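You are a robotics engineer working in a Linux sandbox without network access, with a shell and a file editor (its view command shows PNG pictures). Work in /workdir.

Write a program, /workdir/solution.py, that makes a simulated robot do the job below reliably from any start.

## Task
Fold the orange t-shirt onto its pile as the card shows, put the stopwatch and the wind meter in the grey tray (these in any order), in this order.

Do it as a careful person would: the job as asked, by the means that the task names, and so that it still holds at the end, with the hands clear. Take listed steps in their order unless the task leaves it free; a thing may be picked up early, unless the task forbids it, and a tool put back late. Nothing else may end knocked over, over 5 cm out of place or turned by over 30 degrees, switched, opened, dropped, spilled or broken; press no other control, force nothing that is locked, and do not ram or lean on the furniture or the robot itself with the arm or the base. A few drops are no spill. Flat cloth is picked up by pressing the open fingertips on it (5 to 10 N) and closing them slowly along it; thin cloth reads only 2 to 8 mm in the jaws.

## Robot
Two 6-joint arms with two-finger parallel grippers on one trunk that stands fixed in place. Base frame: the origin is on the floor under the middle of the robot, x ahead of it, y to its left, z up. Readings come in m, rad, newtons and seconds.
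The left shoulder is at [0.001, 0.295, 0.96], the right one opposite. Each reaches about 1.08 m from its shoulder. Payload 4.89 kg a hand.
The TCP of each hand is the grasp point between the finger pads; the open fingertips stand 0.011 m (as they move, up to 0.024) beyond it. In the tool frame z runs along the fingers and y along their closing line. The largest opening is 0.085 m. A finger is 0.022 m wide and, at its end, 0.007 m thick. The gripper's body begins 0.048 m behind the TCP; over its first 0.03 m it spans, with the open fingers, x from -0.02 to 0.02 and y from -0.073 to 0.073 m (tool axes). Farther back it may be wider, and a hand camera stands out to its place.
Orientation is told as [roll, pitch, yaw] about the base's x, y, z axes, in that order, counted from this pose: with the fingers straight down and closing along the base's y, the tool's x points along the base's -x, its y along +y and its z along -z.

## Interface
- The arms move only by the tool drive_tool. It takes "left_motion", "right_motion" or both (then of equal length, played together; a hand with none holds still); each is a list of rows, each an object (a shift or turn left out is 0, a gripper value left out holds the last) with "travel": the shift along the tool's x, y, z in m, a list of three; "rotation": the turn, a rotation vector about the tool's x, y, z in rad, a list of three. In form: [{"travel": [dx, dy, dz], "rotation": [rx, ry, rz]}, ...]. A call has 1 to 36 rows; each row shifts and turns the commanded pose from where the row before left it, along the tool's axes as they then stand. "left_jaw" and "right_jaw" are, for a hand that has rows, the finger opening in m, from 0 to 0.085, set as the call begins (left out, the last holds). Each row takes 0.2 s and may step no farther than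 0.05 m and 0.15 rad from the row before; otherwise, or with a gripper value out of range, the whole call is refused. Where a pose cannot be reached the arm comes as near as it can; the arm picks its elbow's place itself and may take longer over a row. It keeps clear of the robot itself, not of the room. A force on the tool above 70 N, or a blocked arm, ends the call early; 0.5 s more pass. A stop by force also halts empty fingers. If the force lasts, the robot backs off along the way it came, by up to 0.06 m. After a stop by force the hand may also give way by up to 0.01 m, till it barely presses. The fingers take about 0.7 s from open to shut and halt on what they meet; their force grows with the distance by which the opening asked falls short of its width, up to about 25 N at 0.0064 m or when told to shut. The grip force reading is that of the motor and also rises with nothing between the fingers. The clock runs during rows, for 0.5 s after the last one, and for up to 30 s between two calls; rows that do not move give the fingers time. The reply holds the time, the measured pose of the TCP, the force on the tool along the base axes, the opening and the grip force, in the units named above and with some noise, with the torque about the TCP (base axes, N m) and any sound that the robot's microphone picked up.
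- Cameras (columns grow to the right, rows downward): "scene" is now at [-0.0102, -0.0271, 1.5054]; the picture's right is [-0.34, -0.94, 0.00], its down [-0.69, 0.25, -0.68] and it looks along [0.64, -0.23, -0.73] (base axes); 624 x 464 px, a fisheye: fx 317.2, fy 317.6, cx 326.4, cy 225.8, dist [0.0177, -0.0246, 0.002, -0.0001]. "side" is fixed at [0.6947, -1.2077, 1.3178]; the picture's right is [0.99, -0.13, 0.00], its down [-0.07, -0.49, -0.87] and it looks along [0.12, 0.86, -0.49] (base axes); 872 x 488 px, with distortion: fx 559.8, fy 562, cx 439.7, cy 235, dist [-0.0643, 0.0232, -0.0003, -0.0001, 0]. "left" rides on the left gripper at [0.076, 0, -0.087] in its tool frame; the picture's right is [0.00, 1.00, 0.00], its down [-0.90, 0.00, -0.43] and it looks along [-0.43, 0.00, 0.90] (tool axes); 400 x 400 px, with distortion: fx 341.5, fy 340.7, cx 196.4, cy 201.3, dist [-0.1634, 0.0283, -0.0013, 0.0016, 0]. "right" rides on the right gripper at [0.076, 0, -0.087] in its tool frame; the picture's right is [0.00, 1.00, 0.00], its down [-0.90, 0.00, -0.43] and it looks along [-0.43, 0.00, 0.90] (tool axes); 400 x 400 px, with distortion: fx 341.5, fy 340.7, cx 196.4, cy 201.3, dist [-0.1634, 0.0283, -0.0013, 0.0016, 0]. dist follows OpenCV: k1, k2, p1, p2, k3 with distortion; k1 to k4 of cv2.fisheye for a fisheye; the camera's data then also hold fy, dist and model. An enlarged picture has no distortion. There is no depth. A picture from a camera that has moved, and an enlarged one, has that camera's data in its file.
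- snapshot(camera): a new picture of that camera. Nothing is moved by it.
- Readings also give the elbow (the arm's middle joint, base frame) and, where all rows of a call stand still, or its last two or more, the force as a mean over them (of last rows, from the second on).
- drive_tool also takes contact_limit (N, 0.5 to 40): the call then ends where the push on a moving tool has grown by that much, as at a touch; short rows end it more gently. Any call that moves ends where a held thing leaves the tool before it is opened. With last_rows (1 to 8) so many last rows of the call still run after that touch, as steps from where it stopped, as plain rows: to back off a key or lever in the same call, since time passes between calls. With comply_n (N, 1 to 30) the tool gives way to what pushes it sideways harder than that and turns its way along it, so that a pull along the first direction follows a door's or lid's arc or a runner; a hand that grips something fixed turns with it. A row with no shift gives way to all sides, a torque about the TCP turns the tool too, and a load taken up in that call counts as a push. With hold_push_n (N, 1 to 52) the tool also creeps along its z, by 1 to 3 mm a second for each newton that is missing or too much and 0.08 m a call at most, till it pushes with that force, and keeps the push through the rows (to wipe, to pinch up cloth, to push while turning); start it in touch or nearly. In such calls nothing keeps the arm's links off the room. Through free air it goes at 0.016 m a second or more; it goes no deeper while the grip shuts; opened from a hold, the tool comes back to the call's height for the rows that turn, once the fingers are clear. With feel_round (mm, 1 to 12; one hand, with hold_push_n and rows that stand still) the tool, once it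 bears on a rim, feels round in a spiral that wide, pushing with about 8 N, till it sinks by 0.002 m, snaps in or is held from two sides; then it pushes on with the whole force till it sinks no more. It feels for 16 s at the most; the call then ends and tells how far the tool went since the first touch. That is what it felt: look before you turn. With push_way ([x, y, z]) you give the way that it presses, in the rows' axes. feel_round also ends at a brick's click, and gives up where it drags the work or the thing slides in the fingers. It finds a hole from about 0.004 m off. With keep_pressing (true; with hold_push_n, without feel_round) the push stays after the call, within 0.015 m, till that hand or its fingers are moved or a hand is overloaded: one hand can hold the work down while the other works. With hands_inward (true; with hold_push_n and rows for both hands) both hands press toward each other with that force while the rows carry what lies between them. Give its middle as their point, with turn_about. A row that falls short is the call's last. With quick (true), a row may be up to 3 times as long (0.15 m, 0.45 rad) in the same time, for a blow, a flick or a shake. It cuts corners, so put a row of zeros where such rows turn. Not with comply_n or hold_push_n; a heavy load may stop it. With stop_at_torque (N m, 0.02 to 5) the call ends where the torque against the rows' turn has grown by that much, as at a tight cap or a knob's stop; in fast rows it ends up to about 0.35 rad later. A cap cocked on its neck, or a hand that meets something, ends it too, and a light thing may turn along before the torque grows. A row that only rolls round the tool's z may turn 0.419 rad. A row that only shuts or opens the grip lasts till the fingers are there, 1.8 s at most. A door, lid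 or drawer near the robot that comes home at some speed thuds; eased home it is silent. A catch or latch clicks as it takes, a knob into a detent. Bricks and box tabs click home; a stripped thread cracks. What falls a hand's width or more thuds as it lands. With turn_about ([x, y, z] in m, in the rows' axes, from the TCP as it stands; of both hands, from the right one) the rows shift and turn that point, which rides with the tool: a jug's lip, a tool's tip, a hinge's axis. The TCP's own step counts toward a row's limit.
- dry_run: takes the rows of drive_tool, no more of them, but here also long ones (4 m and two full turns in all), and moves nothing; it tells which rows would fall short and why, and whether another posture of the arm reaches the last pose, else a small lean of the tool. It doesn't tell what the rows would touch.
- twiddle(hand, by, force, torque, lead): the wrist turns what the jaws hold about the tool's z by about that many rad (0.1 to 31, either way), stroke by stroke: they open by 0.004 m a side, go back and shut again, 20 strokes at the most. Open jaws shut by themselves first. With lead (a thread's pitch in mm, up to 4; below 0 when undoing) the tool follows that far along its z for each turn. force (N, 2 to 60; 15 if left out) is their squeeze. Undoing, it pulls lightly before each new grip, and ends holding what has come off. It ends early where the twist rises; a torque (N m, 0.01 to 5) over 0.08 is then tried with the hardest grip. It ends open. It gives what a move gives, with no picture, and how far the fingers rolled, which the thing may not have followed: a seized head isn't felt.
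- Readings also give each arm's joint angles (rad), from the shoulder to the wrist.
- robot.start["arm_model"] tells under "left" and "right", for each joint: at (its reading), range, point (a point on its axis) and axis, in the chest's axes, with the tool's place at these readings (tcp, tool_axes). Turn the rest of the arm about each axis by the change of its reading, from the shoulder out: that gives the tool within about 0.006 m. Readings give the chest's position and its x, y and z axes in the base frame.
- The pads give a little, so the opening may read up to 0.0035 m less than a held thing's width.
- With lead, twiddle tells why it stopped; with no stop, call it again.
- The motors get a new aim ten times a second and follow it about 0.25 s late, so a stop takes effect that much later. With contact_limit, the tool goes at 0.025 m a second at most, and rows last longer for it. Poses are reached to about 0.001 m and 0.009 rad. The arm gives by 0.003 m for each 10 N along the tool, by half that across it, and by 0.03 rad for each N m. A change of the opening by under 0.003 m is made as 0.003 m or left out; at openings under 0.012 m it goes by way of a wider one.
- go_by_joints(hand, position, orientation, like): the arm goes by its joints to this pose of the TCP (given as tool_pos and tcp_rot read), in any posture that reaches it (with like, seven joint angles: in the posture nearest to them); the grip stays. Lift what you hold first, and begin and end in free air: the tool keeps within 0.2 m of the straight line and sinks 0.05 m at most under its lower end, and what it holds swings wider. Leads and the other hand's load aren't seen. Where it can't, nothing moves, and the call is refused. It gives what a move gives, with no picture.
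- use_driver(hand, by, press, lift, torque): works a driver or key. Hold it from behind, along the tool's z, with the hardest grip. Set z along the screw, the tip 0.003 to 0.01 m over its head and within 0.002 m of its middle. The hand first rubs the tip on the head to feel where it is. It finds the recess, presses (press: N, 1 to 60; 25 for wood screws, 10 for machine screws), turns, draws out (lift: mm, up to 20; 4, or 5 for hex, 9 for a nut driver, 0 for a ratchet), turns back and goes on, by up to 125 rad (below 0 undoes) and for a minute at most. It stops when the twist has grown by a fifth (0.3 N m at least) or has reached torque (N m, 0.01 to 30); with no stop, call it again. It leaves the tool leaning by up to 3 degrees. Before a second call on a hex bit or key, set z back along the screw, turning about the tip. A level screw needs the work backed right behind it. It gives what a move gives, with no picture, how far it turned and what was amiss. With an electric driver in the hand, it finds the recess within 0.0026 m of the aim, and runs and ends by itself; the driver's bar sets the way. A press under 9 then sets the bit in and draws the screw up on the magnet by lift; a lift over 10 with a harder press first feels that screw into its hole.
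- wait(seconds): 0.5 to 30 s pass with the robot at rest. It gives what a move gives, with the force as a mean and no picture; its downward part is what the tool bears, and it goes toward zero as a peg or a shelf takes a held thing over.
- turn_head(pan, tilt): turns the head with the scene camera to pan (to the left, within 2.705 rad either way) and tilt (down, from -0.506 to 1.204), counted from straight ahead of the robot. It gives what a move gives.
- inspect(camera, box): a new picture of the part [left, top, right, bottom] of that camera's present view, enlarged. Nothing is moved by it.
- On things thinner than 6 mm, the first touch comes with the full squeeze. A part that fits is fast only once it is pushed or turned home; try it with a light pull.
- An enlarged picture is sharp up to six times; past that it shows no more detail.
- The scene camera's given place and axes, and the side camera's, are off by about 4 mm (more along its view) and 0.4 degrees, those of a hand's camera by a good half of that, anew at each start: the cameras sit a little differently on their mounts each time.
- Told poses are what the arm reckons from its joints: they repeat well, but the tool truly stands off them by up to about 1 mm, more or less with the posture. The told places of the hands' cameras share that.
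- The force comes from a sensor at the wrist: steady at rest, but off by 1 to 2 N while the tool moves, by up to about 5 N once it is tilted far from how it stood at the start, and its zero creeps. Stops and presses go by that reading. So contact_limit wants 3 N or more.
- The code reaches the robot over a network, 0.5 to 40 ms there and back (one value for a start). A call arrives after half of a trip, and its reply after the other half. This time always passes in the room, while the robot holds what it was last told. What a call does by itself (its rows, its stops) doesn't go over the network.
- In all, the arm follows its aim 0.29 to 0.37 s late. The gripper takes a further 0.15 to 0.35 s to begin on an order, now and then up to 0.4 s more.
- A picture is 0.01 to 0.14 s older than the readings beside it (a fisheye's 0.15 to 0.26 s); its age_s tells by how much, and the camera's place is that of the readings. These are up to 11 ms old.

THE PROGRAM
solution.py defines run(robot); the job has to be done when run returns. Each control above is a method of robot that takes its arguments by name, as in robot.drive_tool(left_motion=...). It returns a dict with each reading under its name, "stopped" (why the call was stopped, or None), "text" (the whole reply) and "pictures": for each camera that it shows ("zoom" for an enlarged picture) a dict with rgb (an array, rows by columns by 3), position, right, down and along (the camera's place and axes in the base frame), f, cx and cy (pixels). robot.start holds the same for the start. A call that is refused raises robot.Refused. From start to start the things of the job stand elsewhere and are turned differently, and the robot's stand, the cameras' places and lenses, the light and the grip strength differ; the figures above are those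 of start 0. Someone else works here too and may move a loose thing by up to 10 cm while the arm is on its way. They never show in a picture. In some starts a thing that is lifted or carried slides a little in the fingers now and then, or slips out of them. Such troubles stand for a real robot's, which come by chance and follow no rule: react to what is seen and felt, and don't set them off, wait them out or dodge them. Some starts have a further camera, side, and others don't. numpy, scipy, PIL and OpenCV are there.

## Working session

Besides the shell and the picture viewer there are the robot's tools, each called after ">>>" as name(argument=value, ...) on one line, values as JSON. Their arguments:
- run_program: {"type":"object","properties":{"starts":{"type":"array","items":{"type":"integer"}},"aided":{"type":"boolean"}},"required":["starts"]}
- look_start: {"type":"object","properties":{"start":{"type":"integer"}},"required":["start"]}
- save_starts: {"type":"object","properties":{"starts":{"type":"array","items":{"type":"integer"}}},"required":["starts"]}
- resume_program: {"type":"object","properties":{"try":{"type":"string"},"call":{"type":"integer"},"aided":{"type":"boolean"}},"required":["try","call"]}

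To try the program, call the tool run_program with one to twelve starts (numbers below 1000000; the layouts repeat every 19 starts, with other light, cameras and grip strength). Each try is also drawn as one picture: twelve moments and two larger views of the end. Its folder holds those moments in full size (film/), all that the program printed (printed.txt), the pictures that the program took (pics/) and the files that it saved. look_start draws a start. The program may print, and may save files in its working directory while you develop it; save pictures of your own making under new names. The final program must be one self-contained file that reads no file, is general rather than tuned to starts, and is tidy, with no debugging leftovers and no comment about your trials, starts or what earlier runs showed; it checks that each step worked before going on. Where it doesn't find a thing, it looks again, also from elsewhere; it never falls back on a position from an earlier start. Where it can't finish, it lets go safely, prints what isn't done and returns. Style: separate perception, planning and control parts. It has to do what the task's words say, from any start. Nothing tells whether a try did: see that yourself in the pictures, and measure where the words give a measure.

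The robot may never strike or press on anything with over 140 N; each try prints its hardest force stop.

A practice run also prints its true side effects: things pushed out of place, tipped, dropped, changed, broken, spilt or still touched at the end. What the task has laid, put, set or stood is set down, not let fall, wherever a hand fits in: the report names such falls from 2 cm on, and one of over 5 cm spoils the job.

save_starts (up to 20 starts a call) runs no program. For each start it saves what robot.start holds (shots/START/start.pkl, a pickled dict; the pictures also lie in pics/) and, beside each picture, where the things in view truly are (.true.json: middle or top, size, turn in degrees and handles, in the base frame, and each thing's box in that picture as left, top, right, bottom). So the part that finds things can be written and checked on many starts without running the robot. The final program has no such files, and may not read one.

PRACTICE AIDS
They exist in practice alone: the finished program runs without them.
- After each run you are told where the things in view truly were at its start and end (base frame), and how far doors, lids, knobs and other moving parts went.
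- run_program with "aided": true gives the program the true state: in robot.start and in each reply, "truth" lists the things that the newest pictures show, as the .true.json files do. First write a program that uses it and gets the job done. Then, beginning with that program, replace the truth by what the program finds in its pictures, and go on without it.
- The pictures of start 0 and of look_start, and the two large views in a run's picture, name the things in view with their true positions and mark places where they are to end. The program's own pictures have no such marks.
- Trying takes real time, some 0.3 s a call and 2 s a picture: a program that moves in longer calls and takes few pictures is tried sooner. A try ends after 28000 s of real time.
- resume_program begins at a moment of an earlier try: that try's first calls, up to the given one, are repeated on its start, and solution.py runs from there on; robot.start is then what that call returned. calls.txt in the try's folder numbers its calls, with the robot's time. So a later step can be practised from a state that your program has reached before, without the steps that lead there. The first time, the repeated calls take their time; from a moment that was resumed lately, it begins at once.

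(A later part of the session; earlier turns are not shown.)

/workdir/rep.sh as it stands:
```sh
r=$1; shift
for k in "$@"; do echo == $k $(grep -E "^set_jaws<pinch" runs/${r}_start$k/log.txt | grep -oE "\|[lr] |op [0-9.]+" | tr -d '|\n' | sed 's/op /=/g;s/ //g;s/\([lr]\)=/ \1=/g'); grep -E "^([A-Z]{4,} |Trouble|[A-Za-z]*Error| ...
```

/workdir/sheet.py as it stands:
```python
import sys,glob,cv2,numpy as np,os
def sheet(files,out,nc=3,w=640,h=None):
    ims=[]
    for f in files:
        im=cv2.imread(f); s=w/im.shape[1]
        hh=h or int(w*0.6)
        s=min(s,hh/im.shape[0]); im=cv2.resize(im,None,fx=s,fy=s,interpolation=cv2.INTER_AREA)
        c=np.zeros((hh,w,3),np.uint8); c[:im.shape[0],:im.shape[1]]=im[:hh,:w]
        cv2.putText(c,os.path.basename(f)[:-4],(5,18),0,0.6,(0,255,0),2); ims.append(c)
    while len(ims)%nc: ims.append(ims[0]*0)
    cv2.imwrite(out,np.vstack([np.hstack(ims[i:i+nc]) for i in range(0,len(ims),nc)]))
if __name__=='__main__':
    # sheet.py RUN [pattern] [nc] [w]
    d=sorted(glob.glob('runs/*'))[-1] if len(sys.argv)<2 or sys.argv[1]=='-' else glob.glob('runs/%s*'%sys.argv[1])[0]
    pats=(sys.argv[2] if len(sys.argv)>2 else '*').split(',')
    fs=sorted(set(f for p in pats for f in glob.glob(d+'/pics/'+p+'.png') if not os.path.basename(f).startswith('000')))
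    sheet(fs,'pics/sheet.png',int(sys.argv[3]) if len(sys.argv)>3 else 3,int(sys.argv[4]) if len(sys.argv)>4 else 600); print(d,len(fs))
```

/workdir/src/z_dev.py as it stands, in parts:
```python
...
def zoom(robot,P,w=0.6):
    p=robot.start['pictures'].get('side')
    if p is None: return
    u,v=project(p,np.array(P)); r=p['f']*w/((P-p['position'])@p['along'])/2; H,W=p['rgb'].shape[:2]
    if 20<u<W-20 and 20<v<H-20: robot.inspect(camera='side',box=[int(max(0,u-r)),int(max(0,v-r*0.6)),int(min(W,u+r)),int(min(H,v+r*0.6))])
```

```bash
cd /workdir; sh rep.sh 015 0 1 2 3 9 5 4 17 6 7 13 8 | grep -v -E "^(TILT|PRESS)" | cut -c1-150; ls runs/015_start0/pics | grep png; python3 - <<'E'
from sheet import *
ks=[0,1,2,3,9,5,4,17,6,7,13,8]
sheet([f'runs/015_start{k}/m_2.png' for k in ks],'pics/sheet.png',4,400,400)
E
```

```text
== 0 l=0.0040 r=0.0032 l=0.0045 r=0.0067
0 (-1, 'A', 0.025, 10)
STRIP L 0.489 W 0.196 [-0.001 -0.003] turn 1.0 [(-0.101, 0.096), (-0.099, 0.099), (-0.098, 0.1), (-0.094, 0.098), (-0.094, 0.095)]
PILE  near [([0.797, 0.382], 1), ([0.806, 0.385], -2)]
PILE  laid [([0.797, 0.382], 1), ([0.806, 0.385], -2)]
LAID  L 0.245 W 0.237 [-0.001  0.005] turn -5.5 [0.208, 0.229, 0.255, 0.262, 0.24]
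PILE  home [([0.961, 0.406], 5), ([0.974, 0.414], 2)]
HOME  L 0.241 W 0.238 [0.001 0.008] turn -2.8 [0.204, 0.222, 0.249, 0.264, 0.247]
slide<main t=78.7 r=506 |l [0.786, 0.151, 0.851]  op 0.0792 g 0 [('stopped', 'stopped in row 3 (left hand): the held thing left the tool; the commande
slide<main t=127.9 r=1173 |l [0.96, 0.178, 0.888]  op 0.0803 g 0 [('stopped', 'stopped in row 3 (left hand): the held thing left the tool; the command
== 1 l=0.0041 r=0.0027 l=0.0071 r=0.0044
1 (-1, 'B', 0.025, 6)
STRIP L 0.498 W 0.198 [-0.009 -0.005] turn 1.0 [(-0.105, 0.096), (-0.102, 0.097), (-0.101, 0.099), (-0.096, 0.098), (-0.096, 0.095)]
PILE  near [([0.8, 0.381], 1), ([0.809, 0.386], -2)]
PILE  laid [([0.8, 0.381], 1), ([0.809, 0.386], -2)]
LAID  L 0.264 W 0.216 [-0.006 -0.002] turn -1.0 [0.201, 0.208, 0.219, 0.232, 0.221]
PILE  home [([0.88, 0.395], 0), ([0.889, 0.398], -3)]
HOME  L 0.251 W 0.208 [0.019 0.006] turn -3.5 [0.201, 0.201, 0.212, 0.219, 0.226]
slide<main t=75.9 r=531 |l [0.787, 0.15, 0.853]  op 0.0801 g 0 [('stopped', 'stopped in row 3 (left hand): the held thing left the tool; the commanded
== 2 l=0.0041 r=0.0041 l=0.0060 r=0.0060
2 (-1, 'C', 0.025, 15)
STRIP L 0.490 W 0.193 [-0.008 -0.001] turn 0.8 [(-0.101, 0.105), (-0.096, 0.102), (-0.095, 0.099), (-0.091, 0.096), (-0.091, 0.093)]
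PILE  near [([0.798, 0.381], 1), ([0.807, 0.385], -2)]
PILE  laid [([0.798, 0.381], 1), ([0.807, 0.385], -2)]
LAID  L 0.258 W 0.228 [-0.     0.013] turn -1.7 [0.201, 0.219, 0.238, 0.245, 0.222]
PILE  home [([0.961, 0.41], 1), ([0.97, 0.414], -2)]
HOME  L 0.252 W 0.222 [0.002 0.01 ] turn -2.5 [0.202, 0.215, 0.234, 0.243, 0.219]
slide<main t=77.9 r=566 |l [0.785, 0.15, 0.853]  op 0.0797 g 0 [('stopped', 'stopped in row 3 (left hand): the held thing left the tool; the commanded
slide<main t=128.5 r=1291 |l [0.96, 0.178, 0.885]  op 0.0797 g 0 [('stopped', 'stopped in row 3 (left hand): the held thing left the tool; the command
== 3 l=0.0036 r=0.0028 l=0.0052 r=0.0052
3 (-1, 'D', 0.025, 10)
STRIP L 0.489 W 0.194 [ 0.001 -0.005] turn 1.0 [(-0.104, 0.1), (-0.101, 0.099), (-0.099, 0.096), (-0.094, 0.095), (-0.096, 0.093)]
PILE  near [([0.798, 0.381], 0), ([0.806, 0.385], -2)]
PILE  laid [([0.798, 0.381], 0), ([0.806, 0.385], -2)]
LAID  L 0.251 W 0.246 [-0.004  0.011] turn -0.8 [0.21, 0.228, 0.255, 0.266, 0.261]
PILE  home [([0.951, 0.406], 3), ([0.961, 0.412], 1)]
HOME  L 0.239 W 0.250 [0.004 0.015] turn -1.0 [0.214, 0.262, 0.299, 0.257, 0.239]
slide<main t=73.8 r=496 |l [0.786, 0.15, 0.854]  op 0.0804 g 0 [('stopped', 'stopped in row 3 (left hand): the held thing left the tool; the commanded
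== 9 l=0.0039 r=0.0027 l=0.0066 r=0.0055
9 (-1, 'E', 0.025, 20)
STRIP L 0.488 W 0.193 [-0.008 -0.004] turn 0.8 [(-0.102, 0.093), (-0.101, 0.094), (-0.099, 0.096), (-0.095, 0.093), (-0.095, 0.09)]
PILE  near [([0.799, 0.38], 1), ([0.808, 0.384], -2)]
PILE  laid [([0.799, 0.38], 1), ([0.808, 0.384], -2)]
LAID  L 0.258 W 0.224 [-0.003  0.003] turn 0.0 [0.197, 0.212, 0.228, 0.24, 0.232]
PILE  home [([0.953, 0.406], -2), ([0.962, 0.407], -5)]
HOME  L 0.241 W 0.212 [0.    0.005] turn -4.5 [0.196, 0.202, 0.215, 0.23, 0.231]
slide<main t=75.5 r=480 |l [0.786, 0.151, 0.852]  op 0.0784 g 0 [('stopped', 'stopped in row 3 (left hand): the held thing left the tool; the commande
slide<main t=131.4 r=1273 |l [0.959, 0.179, 0.878]  op 0.0800 g 0 [('stopped', 'stopped in row 3 (left hand): the held thing left the tool; the comman
== 5 l=0.0040 r=0.0047 l=0.0065 r=0.0025
5 (1, 'B', 0.04, 10)
STRIP L 0.487 W 0.192 [0.001 0.007] turn 0.0 [(-0.086, 0.105), (-0.09, 0.103), (-0.092, 0.102), (-0.088, 0.101), (-0.085, 0.102)]
PILE  near [([0.799, 0.383], 0), ([0.808, 0.387], -2)]
PILE  laid [([0.798, 0.383], 0), ([0.808, 0.387], -2)]
LAID  L 0.250 W 0.225 [-0.001 -0.   ] turn 8.2 [0.197, 0.215, 0.23, 0.242, 0.244]
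PILE  home [([0.951, 0.406], 1), ([0.96, 0.41], -1)]
HOME  L 0.247 W 0.224 [ 0.007 -0.006] turn 9.3 [0.193, 0.213, 0.229, 0.239, 0.243]
slide<main t=58.2 r=362 |l [0.786, 0.152, 0.852]  op 0.0805 g 0 [('stopped', 'stopped in row 3 (left hand): the held thing left the tool; the commande
== 4 l=0.0032 r=0.0036 l=0.0043 r=0.0024
4 (1, 'C', 0.04, 6)
STRIP L 0.485 W 0.193 [ 0.001 -0.001] turn 1.2 [(-0.093, 0.099), (-0.095, 0.099), (-0.093, 0.1), (-0.088, 0.102), (-0.081, 0.107)]
PILE  near [([0.8, 0.383], 0), ([0.809, 0.386], -2)]
PILE  laid [([0.8, 0.383], 0), ([0.809, 0.386], -2)]
LAID  L 0.259 W 0.251 [-0.003 -0.003] turn -1.2 [0.21, 0.239, 0.257, 0.266, 0.25]
PILE  home [([0.8, 0.383], 0), ([0.809, 0.386], -2)]
HOME  L 0.246 W 0.242 [ 0.025 -0.002] turn 3.7 [0.221, 0.259, 0.243, 0.255, 0.236]
slide<main t=74.4 r=535 |l [0.784, 0.1, 0.851]  op 0.0800 g 0 [('stopped', 'stopped in row 3 (left hand): the held thing left the tool; the commanded 
== 17 l=0.0036 r=0.0036 l=0.0064 r=0.0044
17 (1, 'D', 0.04, 15)
STRIP L 0.482 W 0.201 [ 0.001 -0.004] turn 1.2 [(-0.104, 0.102), (-0.102, 0.1), (-0.101, 0.1), (-0.096, 0.102), (-0.091, 0.11)]
PILE  near [([0.8, 0.382], 1), ([0.81, 0.386], -2)]
PILE  laid [([0.8, 0.382], 1), ([0.81, 0.386], -2)]
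LAID  L 0.249 W 0.228 [-0.005  0.011] turn -1.0 [0.209, 0.216, 0.23, 0.248, 0.232]
PILE  home [([0.963, 0.408], 2), ([0.972, 0.413], -1)]
HOME  L 0.243 W 0.222 [-0.008  0.013] turn 0.0 [0.207, 0.21, 0.223, 0.242, 0.237]
slide<main t=80.8 r=533 |l [0.78, 0.05, 0.859]  op 0.0792 g 0 [('stopped', 'stopped in row 3 (left hand): the held thing left the tool; the commanded 
slide<main t=136.6 r=1271 |l [0.948, 0.078, 0.885]  op 0.0796 g 0 [('stopped', 'stopped in row 3 (left hand): the held thing left the tool; the comman
== 6 l=0.0037 r=0.0032 l=0.0021 r=0.0076
6 (1, 'E', 0.04, 10)
STRIP L 0.485 W 0.194 [ 0.002 -0.001] turn 0.8 [(-0.102, 0.1), (-0.098, 0.099), (-0.096, 0.099), (-0.091, 0.098), (-0.088, 0.104)]
PILE  near [([0.799, 0.381], 0), ([0.808, 0.385], -3)]
PILE  laid [([0.799, 0.381], 0), ([0.808, 0.385], -3)]
LAID  L 0.244 W 0.235 [0.003 0.006] turn -4.2 [0.182, 0.215, 0.243, 0.256, 0.251]
PILE  home [([0.857, 0.391], 1), ([0.866, 0.395], -2)]
HOME  L 0.257 W 0.211 [0.033 0.001] turn -8.0 [0.184, 0.199, 0.218, 0.245, 0.252]
slide<main t=72.3 r=501 |l [0.78, 0.051, 0.858]  op 0.0780 g 0 [('stopped', 'stopped in row 3 (left hand): the held thing left the tool; the commanded
== 7 l=0.0039 r=0.0048 l=0.0087 r=0.0072
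7 (1, 'A', 0.04, 15)
STRIP L 0.488 W 0.199 [-0.003  0.002] turn 1.0 [(-0.095, 0.102), (-0.096, 0.105), (-0.095, 0.105), (-0.087, 0.105), (-0.078, 0.111)]
PILE  near [([0.8, 0.382], 0), ([0.81, 0.386], -2)]
PILE  laid [([0.8, 0.382], 0), ([0.81, 0.386], -2)]
LAID  L 0.255 W 0.225 [-0.006 -0.001] turn 0.0 [0.203, 0.215, 0.23, 0.246, 0.241]
PILE  home [([0.956, 0.407], 1), ([0.965, 0.412], -1)]
HOME  L 0.249 W 0.224 [-0.006 -0.   ] turn -1.0 [0.197, 0.216, 0.227, 0.242, 0.238]
slide<main t=56.0 r=393 |l [0.784, 0.101, 0.851]  op 0.0795 g 0 [('stopped', 'stopped in row 3 (left hand): the held thing left the tool; the commande
slide<main t=102.3 r=1104 |l [0.956, 0.128, 0.883]  op 0.0795 g 0 [('stopped', 'stopped in row 3 (left hand): the held thing left the tool; the comman
== 13 l=0.0032 r=0.0032 l=0.0072 r=0.0060
13 (1, 'B', 0.025, 10)
STRIP L 0.491 W 0.196 [0.002 0.   ] turn 0.0 [(-0.105, 0.105), (-0.101, 0.099), (-0.098, 0.098), (-0.094, 0.099), (-0.09, 0.103)]
PILE  near [([0.703, 0.258], 85), ([0.704, 0.268], 83)]
PILE  laid [([0.703, 0.258], 85), ([0.704, 0.268], 83)]
LAID  L 0.253 W 0.224 [-0.004  0.003] turn -4.2 [0.209, 0.218, 0.224, 0.237, 0.237]
PILE  home [([0.934, 0.407], 33), ([0.938, 0.415], 30)]
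HOME  L 0.244 W 0.208 [ 0.002 -0.007] turn -2.0 [0.196, 0.203, 0.208, 0.22, 0.223]
slide<main t=134.9 r=1217 |l [0.525, 0.847, 0.885]  op 0.0792 g 0 [('stopped', 'stopped in row 3 (left hand): the held thing left the tool; the comman
== 8 l=0.0049 r=0.0038 r=0.0066 l=0.0059
8 (1, 'E', 0.025, 10)
STRIP L 0.495 W 0.197 [-0.007  0.001] turn 0.3 [(-0.103, 0.101), (-0.099, 0.101), (-0.097, 0.101), (-0.092, 0.099), (-0.09, 0.103)]
PILE  near [([0.696, 0.258], 87), ([0.696, 0.268], 85)]
PILE  laid [([0.696, 0.258], 87), ([0.696, 0.268], 85)]
LAID  L 0.261 W 0.232 [-0.001 -0.001] turn -3.5 [0.21, 0.22, 0.235, 0.253, 0.24]
PILE  home [([0.945, 0.402], 23), ([0.951, 0.413], 21)]
HOME  L 0.240 W 0.226 [ 0.002 -0.01 ] turn -3.7 [0.209, 0.214, 0.224, 0.235, 0.238]
slide<main t=107.3 r=485 |l [0.408, 0.57, 0.85]  op 0.0794 g 0 [('stopped', 'stopped in row 3 (left hand): the held thing left the tool; the commanded
slide<main t=190.5 r=1500 |l [0.491, 0.882, 0.886]  op 0.0794 g 0 [('stopped', 'stopped in row 3 (left hand): the held thing left the tool; the comman
000_left.png
000_right.png
000_scene.png
000_side.png
028_right.png
036_side.png
037_scene.png
044_zoom.png
047_zoom.png
048_scene.png
053_side.png
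054_scene.png
056_left.png
057_zoom.png
065_side.png
066_scene.png
068_left.png
069_zoom.png
```

View /workdir/pics/sheet.png

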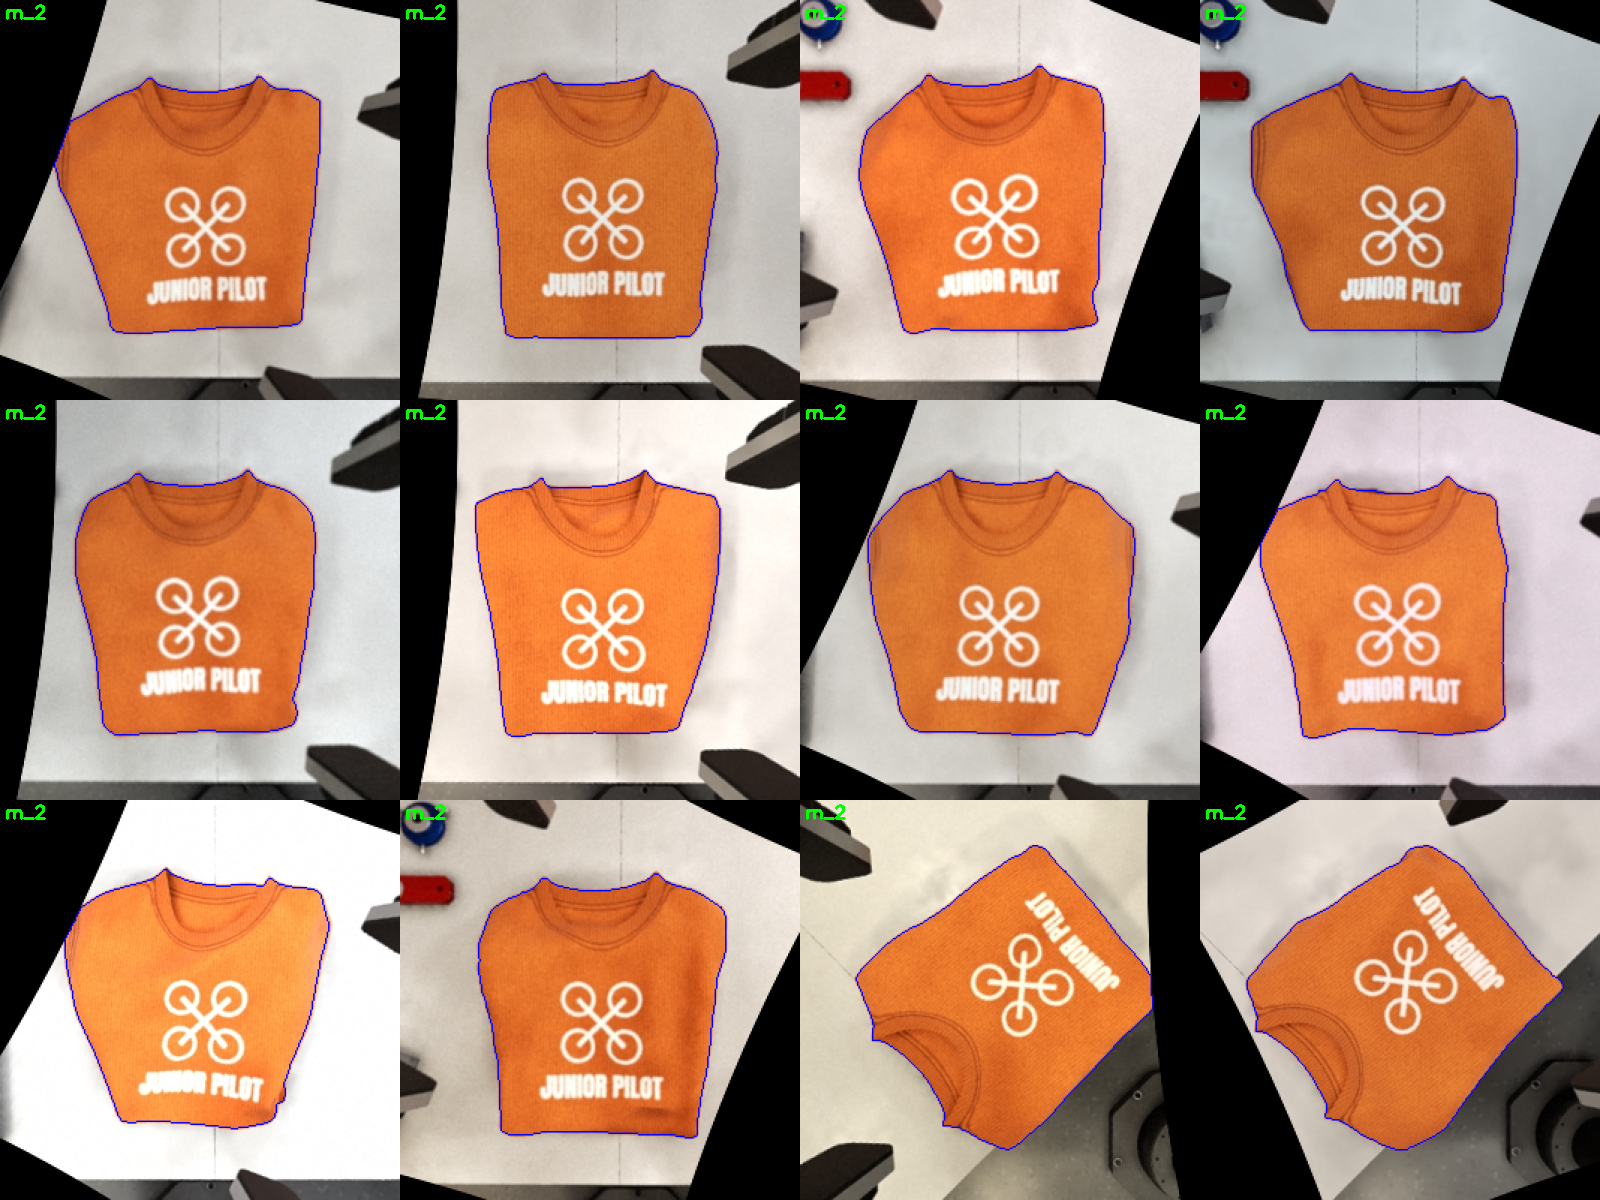

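```bash
cd /workdir; python3 - <<'E'
from sheet import *
fs=[]
for k in [0,1,9,7,13]:
    fs+=sorted(glob.glob(f'runs/015_start{k}/pics/*zoom.png'))[:3]
sheet(fs,'pics/sheet.png',3,600,360)
E
```

```text
(no output)
```

View /workdir/pics/sheet.png

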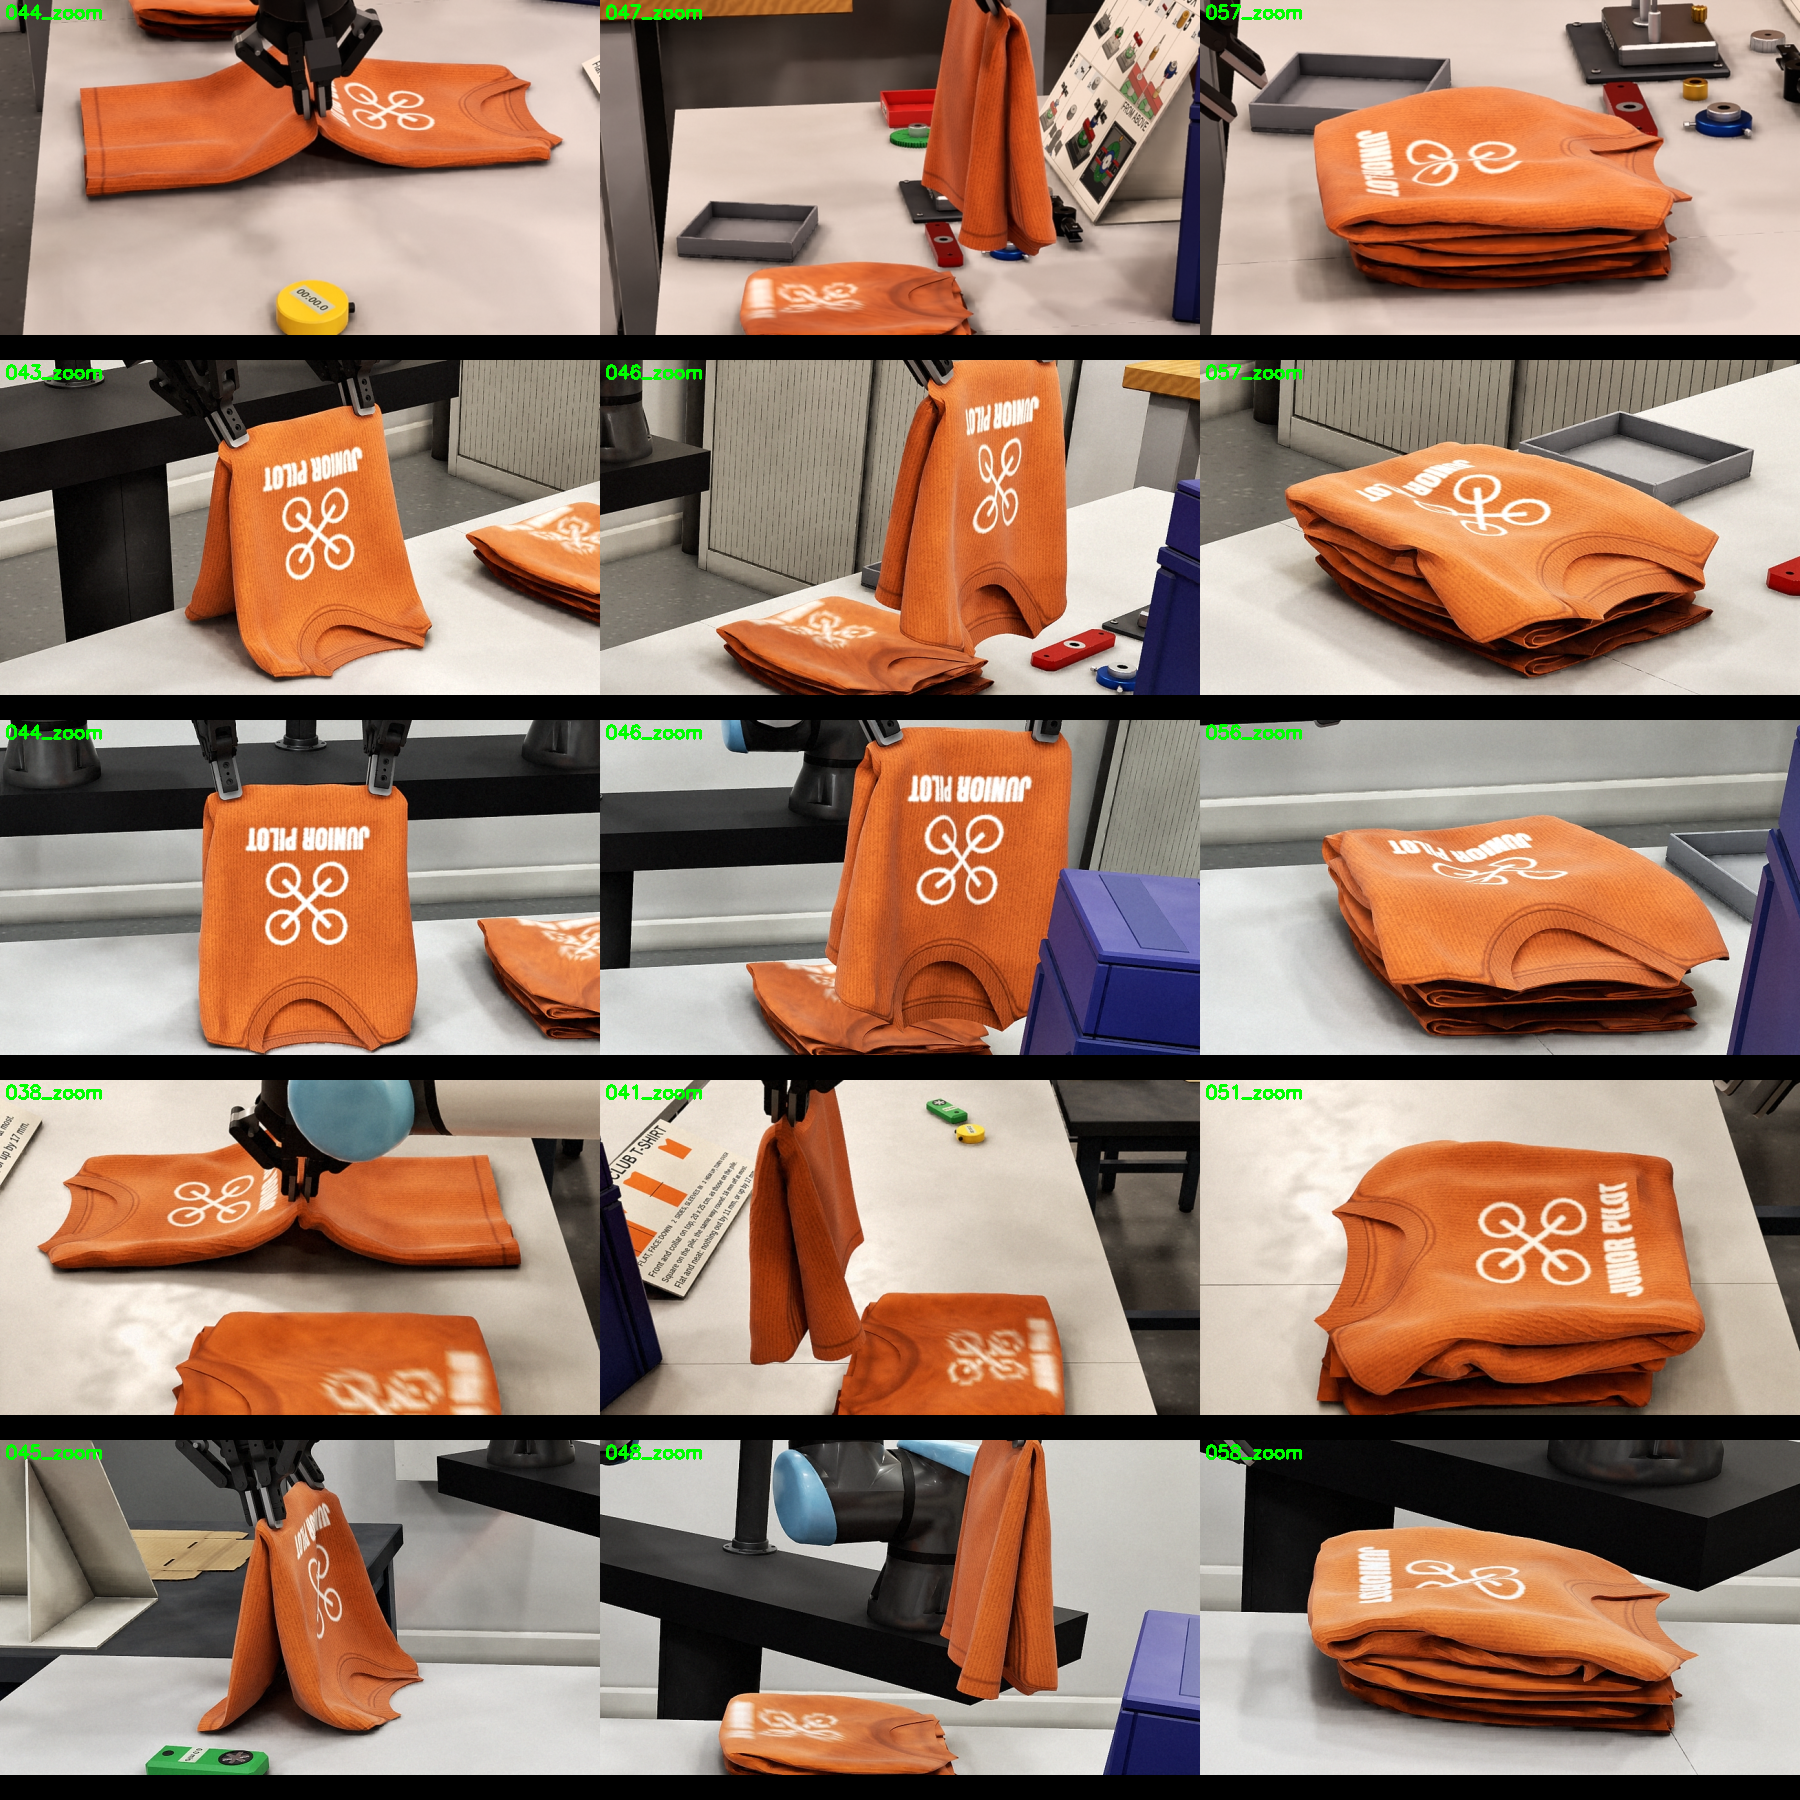

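```bash
cd /workdir; python3 - <<'E'
from sheet import *
fs=[]
for k in [2,9,17,7,13,8]:
    fs+=[f'runs/015_start{k}/m_3.png',sorted(glob.glob(f'runs/015_start{k}/pics/*zoom.png'))[-1]]
sheet(fs,'pics/sheet.png',4,480,330)
E
for k in 9 13; do grep -A7 "^LAID" runs/015_start$k/log.txt | cut -c1-130; done; for k in 0 1 2 3 9 5 4 17 6 13 11 8; do echo $(head -1 runs/013_start$k/log.txt) $(sh rep.sh 013 $k | head -1 | cut -d' ' -f5-6) $(grep PACKET runs/013_start$k/log.txt | sed 's/.*\[/[/'); done
```

```text
LAID  L 0.258 W 0.224 [-0.003  0.003] turn 0.0 [0.197, 0.212, 0.228, 0.24, 0.232]
PLAN cost 0.00 slack -0.000 {'left': 1} left cpu 0.1
travel<slide t=122.9 r=1148 |l [0.798, 0.15, 0.829] F[0.9, 0.5, 0.2] op 0.0800 g 0 
slide<main t=124.2 r=1163 |l [0.798, 0.149, 0.809] F[0.8, 0.8, 1.0] op 0.0800 g 1 
set_jaws<slide t=127.0 r=1214 |l [0.8, 0.148, 0.801] F[-1.4, -0.2, 18.3] op 0.0811 g 11 
PRESS dz -0.0079
slide<main t=130.2 r=1261 |l [0.967, 0.179, 0.795] F[-3.8, -0.6, 11.3] op 0.0827 g 6 
slide<main t=131.4 r=1273 |l [0.959, 0.179, 0.878] F[0.6, 0.2, 0.0] op 0.0800 g 0 [('stopped', 'stopped in row 3 (left hand): the 
LAID  L 0.253 W 0.224 [-0.004  0.003] turn -4.2 [0.209, 0.218, 0.224, 0.237, 0.237]
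PLAN cost 0.00 slack 0.044 {'left': 1} left cpu 0.0
travel<slide t=123.5 r=1016 |l [0.441, 0.554, 0.828] F[0.2, -0.1, 0.7] op 0.0800 g 0 
slide<main t=124.8 r=1030 |l [0.443, 0.553, 0.807] F[0.2, 0.4, 0.9] op 0.0800 g 0 
set_jaws<slide t=126.5 r=1058 |l [0.443, 0.554, 0.802] F[-0.9, 0.3, 7.6] op 0.0808 g 2 
PRESS dz -0.0053
slide<main t=133.8 r=1198 |l [0.524, 0.847, 0.8] F[-3.3, -3.1, 9.2] op 0.0812 g 4 
slide<main t=134.9 r=1217 |l [0.525, 0.847, 0.885] F[-0.2, 0.4, -0.6] op 0.0792 g 0 [('stopped', 'stopped in row 3 (left hand): th
0 (-1, 0.0, 0.198, 0.03, 0.2, 0.075, 2) l=0.0024 r=0.0077 [0.188, 0.195, 0.21, 0.227, 0.227]
1 (-1, 0.012, 0.198, 0.045, 0.2, 0.095, 2) l=0.0027 r=0.0065 [0.188, 0.203, 0.221, 0.231, 0.212]
2 (-1, 0.024, 0.205, 0.045, 0.185, 0.085, 3) l=0.0067 r=0.0024 [0.204, 0.214, 0.226, 0.239, 0.245]
3 (-1, 0.012, 0.198, 0.02, 0.21, 0.085, 1.5) l=0.0060 r=0.0068 [0.203, 0.203, 0.21, 0.217, 0.204]
9 (-1, 0.012, 0.205, 0.06, 0.2, 0.11, 3) l=0.0035 r=0.0039 [0.176, 0.197, 0.222, 0.237, 0.224]
5 (1, 0.012, 0.198, 0.03, 0.2, 0.085, 4) l=0.0067 r=0.0067 [0.196, 0.197, 0.204, 0.211, 0.207]
4 (1, 0.0, 0.198, 0.045, 0.19, 0.095, 2) l=0.0024 r=0.0067 [0.187, 0.207, 0.217, 0.227, 0.225]
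17 (1, 0.024, 0.198, 0.03, 0.2, 0.085, 2) l=0.0060 r=0.0060 [0.219, 0.23, 0.24, 0.247, 0.256]
6 (1, 0.012, 0.192, 0.045, 0.21, 0.075, 3) l=0.0021 r=0.0055 [0.191, 0.213, 0.221, 0.237, 0.216]
13 (1, 0.012, 0.198, 0.045, 0.2, 0.085, 2) r=0.0064 l=0.0044 [0.199, 0.212, 0.231, 0.242, 0.224]
11 (1, 0.012, 0.192, 0.03, 0.2, 0.1, 2) l=0.0059 r=0.0066 [0.201, 0.206, 0.215, 0.222, 0.213]
8 (1, 0.0, 0.198, 0.02, 0.19, 0.085, 3)
```

View /workdir/pics/sheet.png

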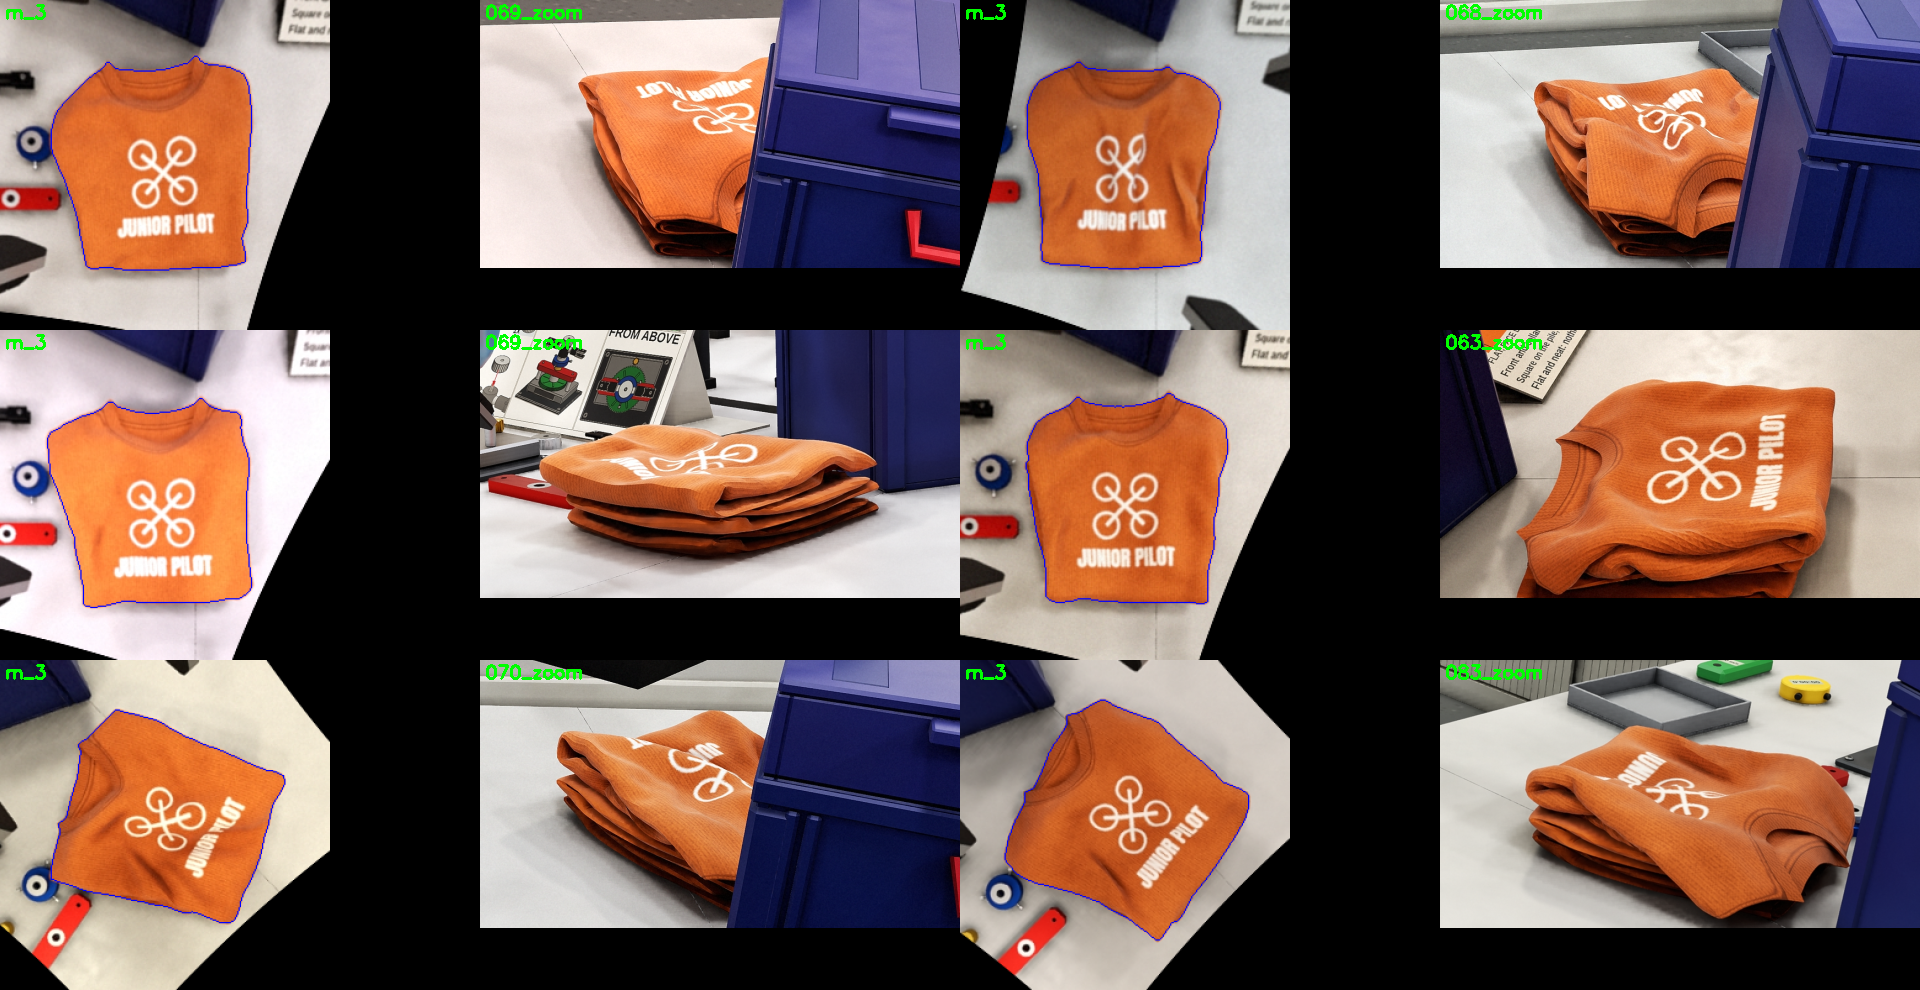

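```bash
cd /workdir; for k in 0 1 5 4 6 7 9; do echo == $k; grep -E "^(pinch<|set_jaws<pinch)" runs/015_start$k/log.txt | tail -4 | sed 's/r=[0-9]* //' | cut -c1-190; done
```

```text
== 0
pinch<pinch_both t=37.1 |r [1.051, -0.328, 0.768] F[0.3, -0.9, -0.3] op 0.0365 g 0 
set_jaws<pinch t=43.0 |r [1.054, -0.327, 0.768] F[-0.4, -1.3, 6.8] op 0.0032 g 10 
pinch<pinch_both t=90.8 |l [0.837, -0.08, 0.77] F[0.7, 0.2, 0.7] op 0.0365 g 0 |r [0.839, -0.237, 0.77] F[-0.5, 0.0, -0.2] op 0.0360 g 0 
set_jaws<pinch t=96.8 |l [0.836, -0.081, 0.768] F[-0.1, 0.7, 5.8] op 0.0045 g 4 |r [0.839, -0.235, 0.77] F[0.0, -0.2, 6.2] op 0.0067 g 20 
== 1
pinch<pinch_both t=38.8 |r [1.052, -0.327, 0.77] F[0.1, -0.5, 1.8] op 0.0367 g 0 
set_jaws<pinch t=41.1 |r [1.053, -0.327, 0.768] F[-1.1, -0.7, 5.6] op 0.0027 g 42 
pinch<pinch_both t=86.3 |l [0.828, -0.086, 0.768] F[-0.5, 0.2, 0.1] op 0.0360 g 1 |r [0.831, -0.239, 0.77] F[-0.6, -0.6, -0.2] op 0.0360 g 0 
set_jaws<pinch t=92.2 |l [0.829, -0.086, 0.768] F[-0.9, 0.6, 5.8] op 0.0071 g 14 |r [0.832, -0.239, 0.769] F[-1.3, -0.1, 5.4] op 0.0044 g 41 
== 5
pinch<pinch_both t=22.0 |l [0.631, -0.133, 0.766] F[-0.1, -0.4, 0.2] op 0.0360 g 0 |r [1.021, -0.132, 0.768] F[-0.4, -0.5, 1.1] op 0.0365 g 0 
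set_jaws<pinch t=27.9 |l [0.631, -0.133, 0.766] F[-0.4, 0.5, 6.2] op 0.0040 g 6 |r [1.023, -0.132, 0.767] F[-1.1, -0.4, 7.2] op 0.0047 g 4 
pinch<pinch_both t=70.2 |l [0.84, -0.093, 0.77] F[-0.7, 0.3, 0.9] op 0.0365 g 0 |r [0.84, -0.212, 0.77] F[0.1, 0.1, 0.1] op 0.0365 g 0 
set_jaws<pinch t=71.9 |l [0.84, -0.093, 0.769] F[-1.1, 0.1, 5.8] op 0.0065 g 21 |r [0.84, -0.212, 0.769] F[0.4, -0.1, 5.5] op 0.0025 g 21 
== 4
pinch<pinch_both t=34.4 |r [1.035, -0.183, 0.769] F[0.1, 0.0, 0.1] op 0.0364 g 0 
set_jaws<pinch t=40.3 |r [1.037, -0.183, 0.767] F[0.0, 1.1, 5.7] op 0.0036 g 10 
pinch<pinch_both t=88.8 |l [0.84, -0.14, 0.77] F[-0.1, -0.9, 0.8] op 0.0364 g 0 |r [0.842, -0.266, 0.77] F[-0.6, 0.1, 0.0] op 0.0360 g 0 
set_jaws<pinch t=94.9 |l [0.841, -0.142, 0.77] F[0.3, -1.2, 6.9] op 0.0043 g 9 |r [0.842, -0.265, 0.768] F[0.9, 0.1, 5.6] op 0.0024 g 34 
== 6
pinch<pinch_both t=36.0 |r [1.046, -0.233, 0.768] F[0.8, 0.5, 1.1] op 0.0363 g 0 
set_jaws<pinch t=38.4 |r [1.048, -0.234, 0.768] F[-0.2, 0.5, 6.7] op 0.0032 g 20 
pinch<pinch_both t=87.0 |l [0.84, -0.191, 0.773] F[-0.1, 1.9, 1.1] op 0.0363 g 0 |r [0.842, -0.317, 0.77] F[0.4, -0.1, -0.1] op 0.0361 g 0 
set_jaws<pinch t=92.8 |l [0.84, -0.192, 0.77] F[0.9, 2.0, 5.4] op 0.0021 g 25 |r [0.843, -0.317, 0.768] F[-1.2, -0.3, 5.9] op 0.0076 g 4 
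== 7
pinch<pinch_both t=21.3 |l [0.633, -0.182, 0.767] F[-0.7, 0.3, 0.5] op 0.0360 g 0 |r [1.034, -0.182, 0.769] F[-0.1, 1.1, 1.5] op 0.0357 g 0 
set_jaws<pinch t=27.1 |l [0.633, -0.182, 0.766] F[-0.8, 1.0, 6.8] op 0.0039 g 19 |r [1.036, -0.183, 0.768] F[-2.0, 0.6, 6.1] op 0.0048 g 3 
pinch<pinch_both t=67.7 |l [0.835, -0.138, 0.772] F[-0.1, 0.3, -0.7] op 0.0360 g 0 |r [0.838, -0.27, 0.771] F[-0.5, 0.6, -0.6] op 0.0357 g 0 
set_jaws<pinch t=73.5 |l [0.837, -0.139, 0.77] F[0.0, 0.3, 6.3] op 0.0087 g 3 |r [0.839, -0.268, 0.769] F[-0.2, 0.2, 6.6] op 0.0072 g 16 
== 9
pinch<pinch_both t=37.0 |r [1.051, -0.328, 0.767] F[0.4, -2.3, 1.7] op 0.0363 g 0 
set_jaws<pinch t=39.6 |r [1.053, -0.327, 0.768] F[-1.2, -1.7, 5.6] op 0.0027 g 23 
pinch<pinch_both t=89.6 |l [0.83, -0.084, 0.77] F[0.5, 0.3, 0.7] op 0.0355 g 0 |r [0.832, -0.234, 0.768] F[-0.1, -0.6, 0.5] op 0.0363 g 0 
set_jaws<pinch t=95.5 |l [0.83, -0.086, 0.77] F[0.3, 0.6, 6.0] op 0.0066 g 7 |r [0.832, -0.233, 0.768] F[-1.0, -0.5, 5.9] op 0.0055 g 20 
```

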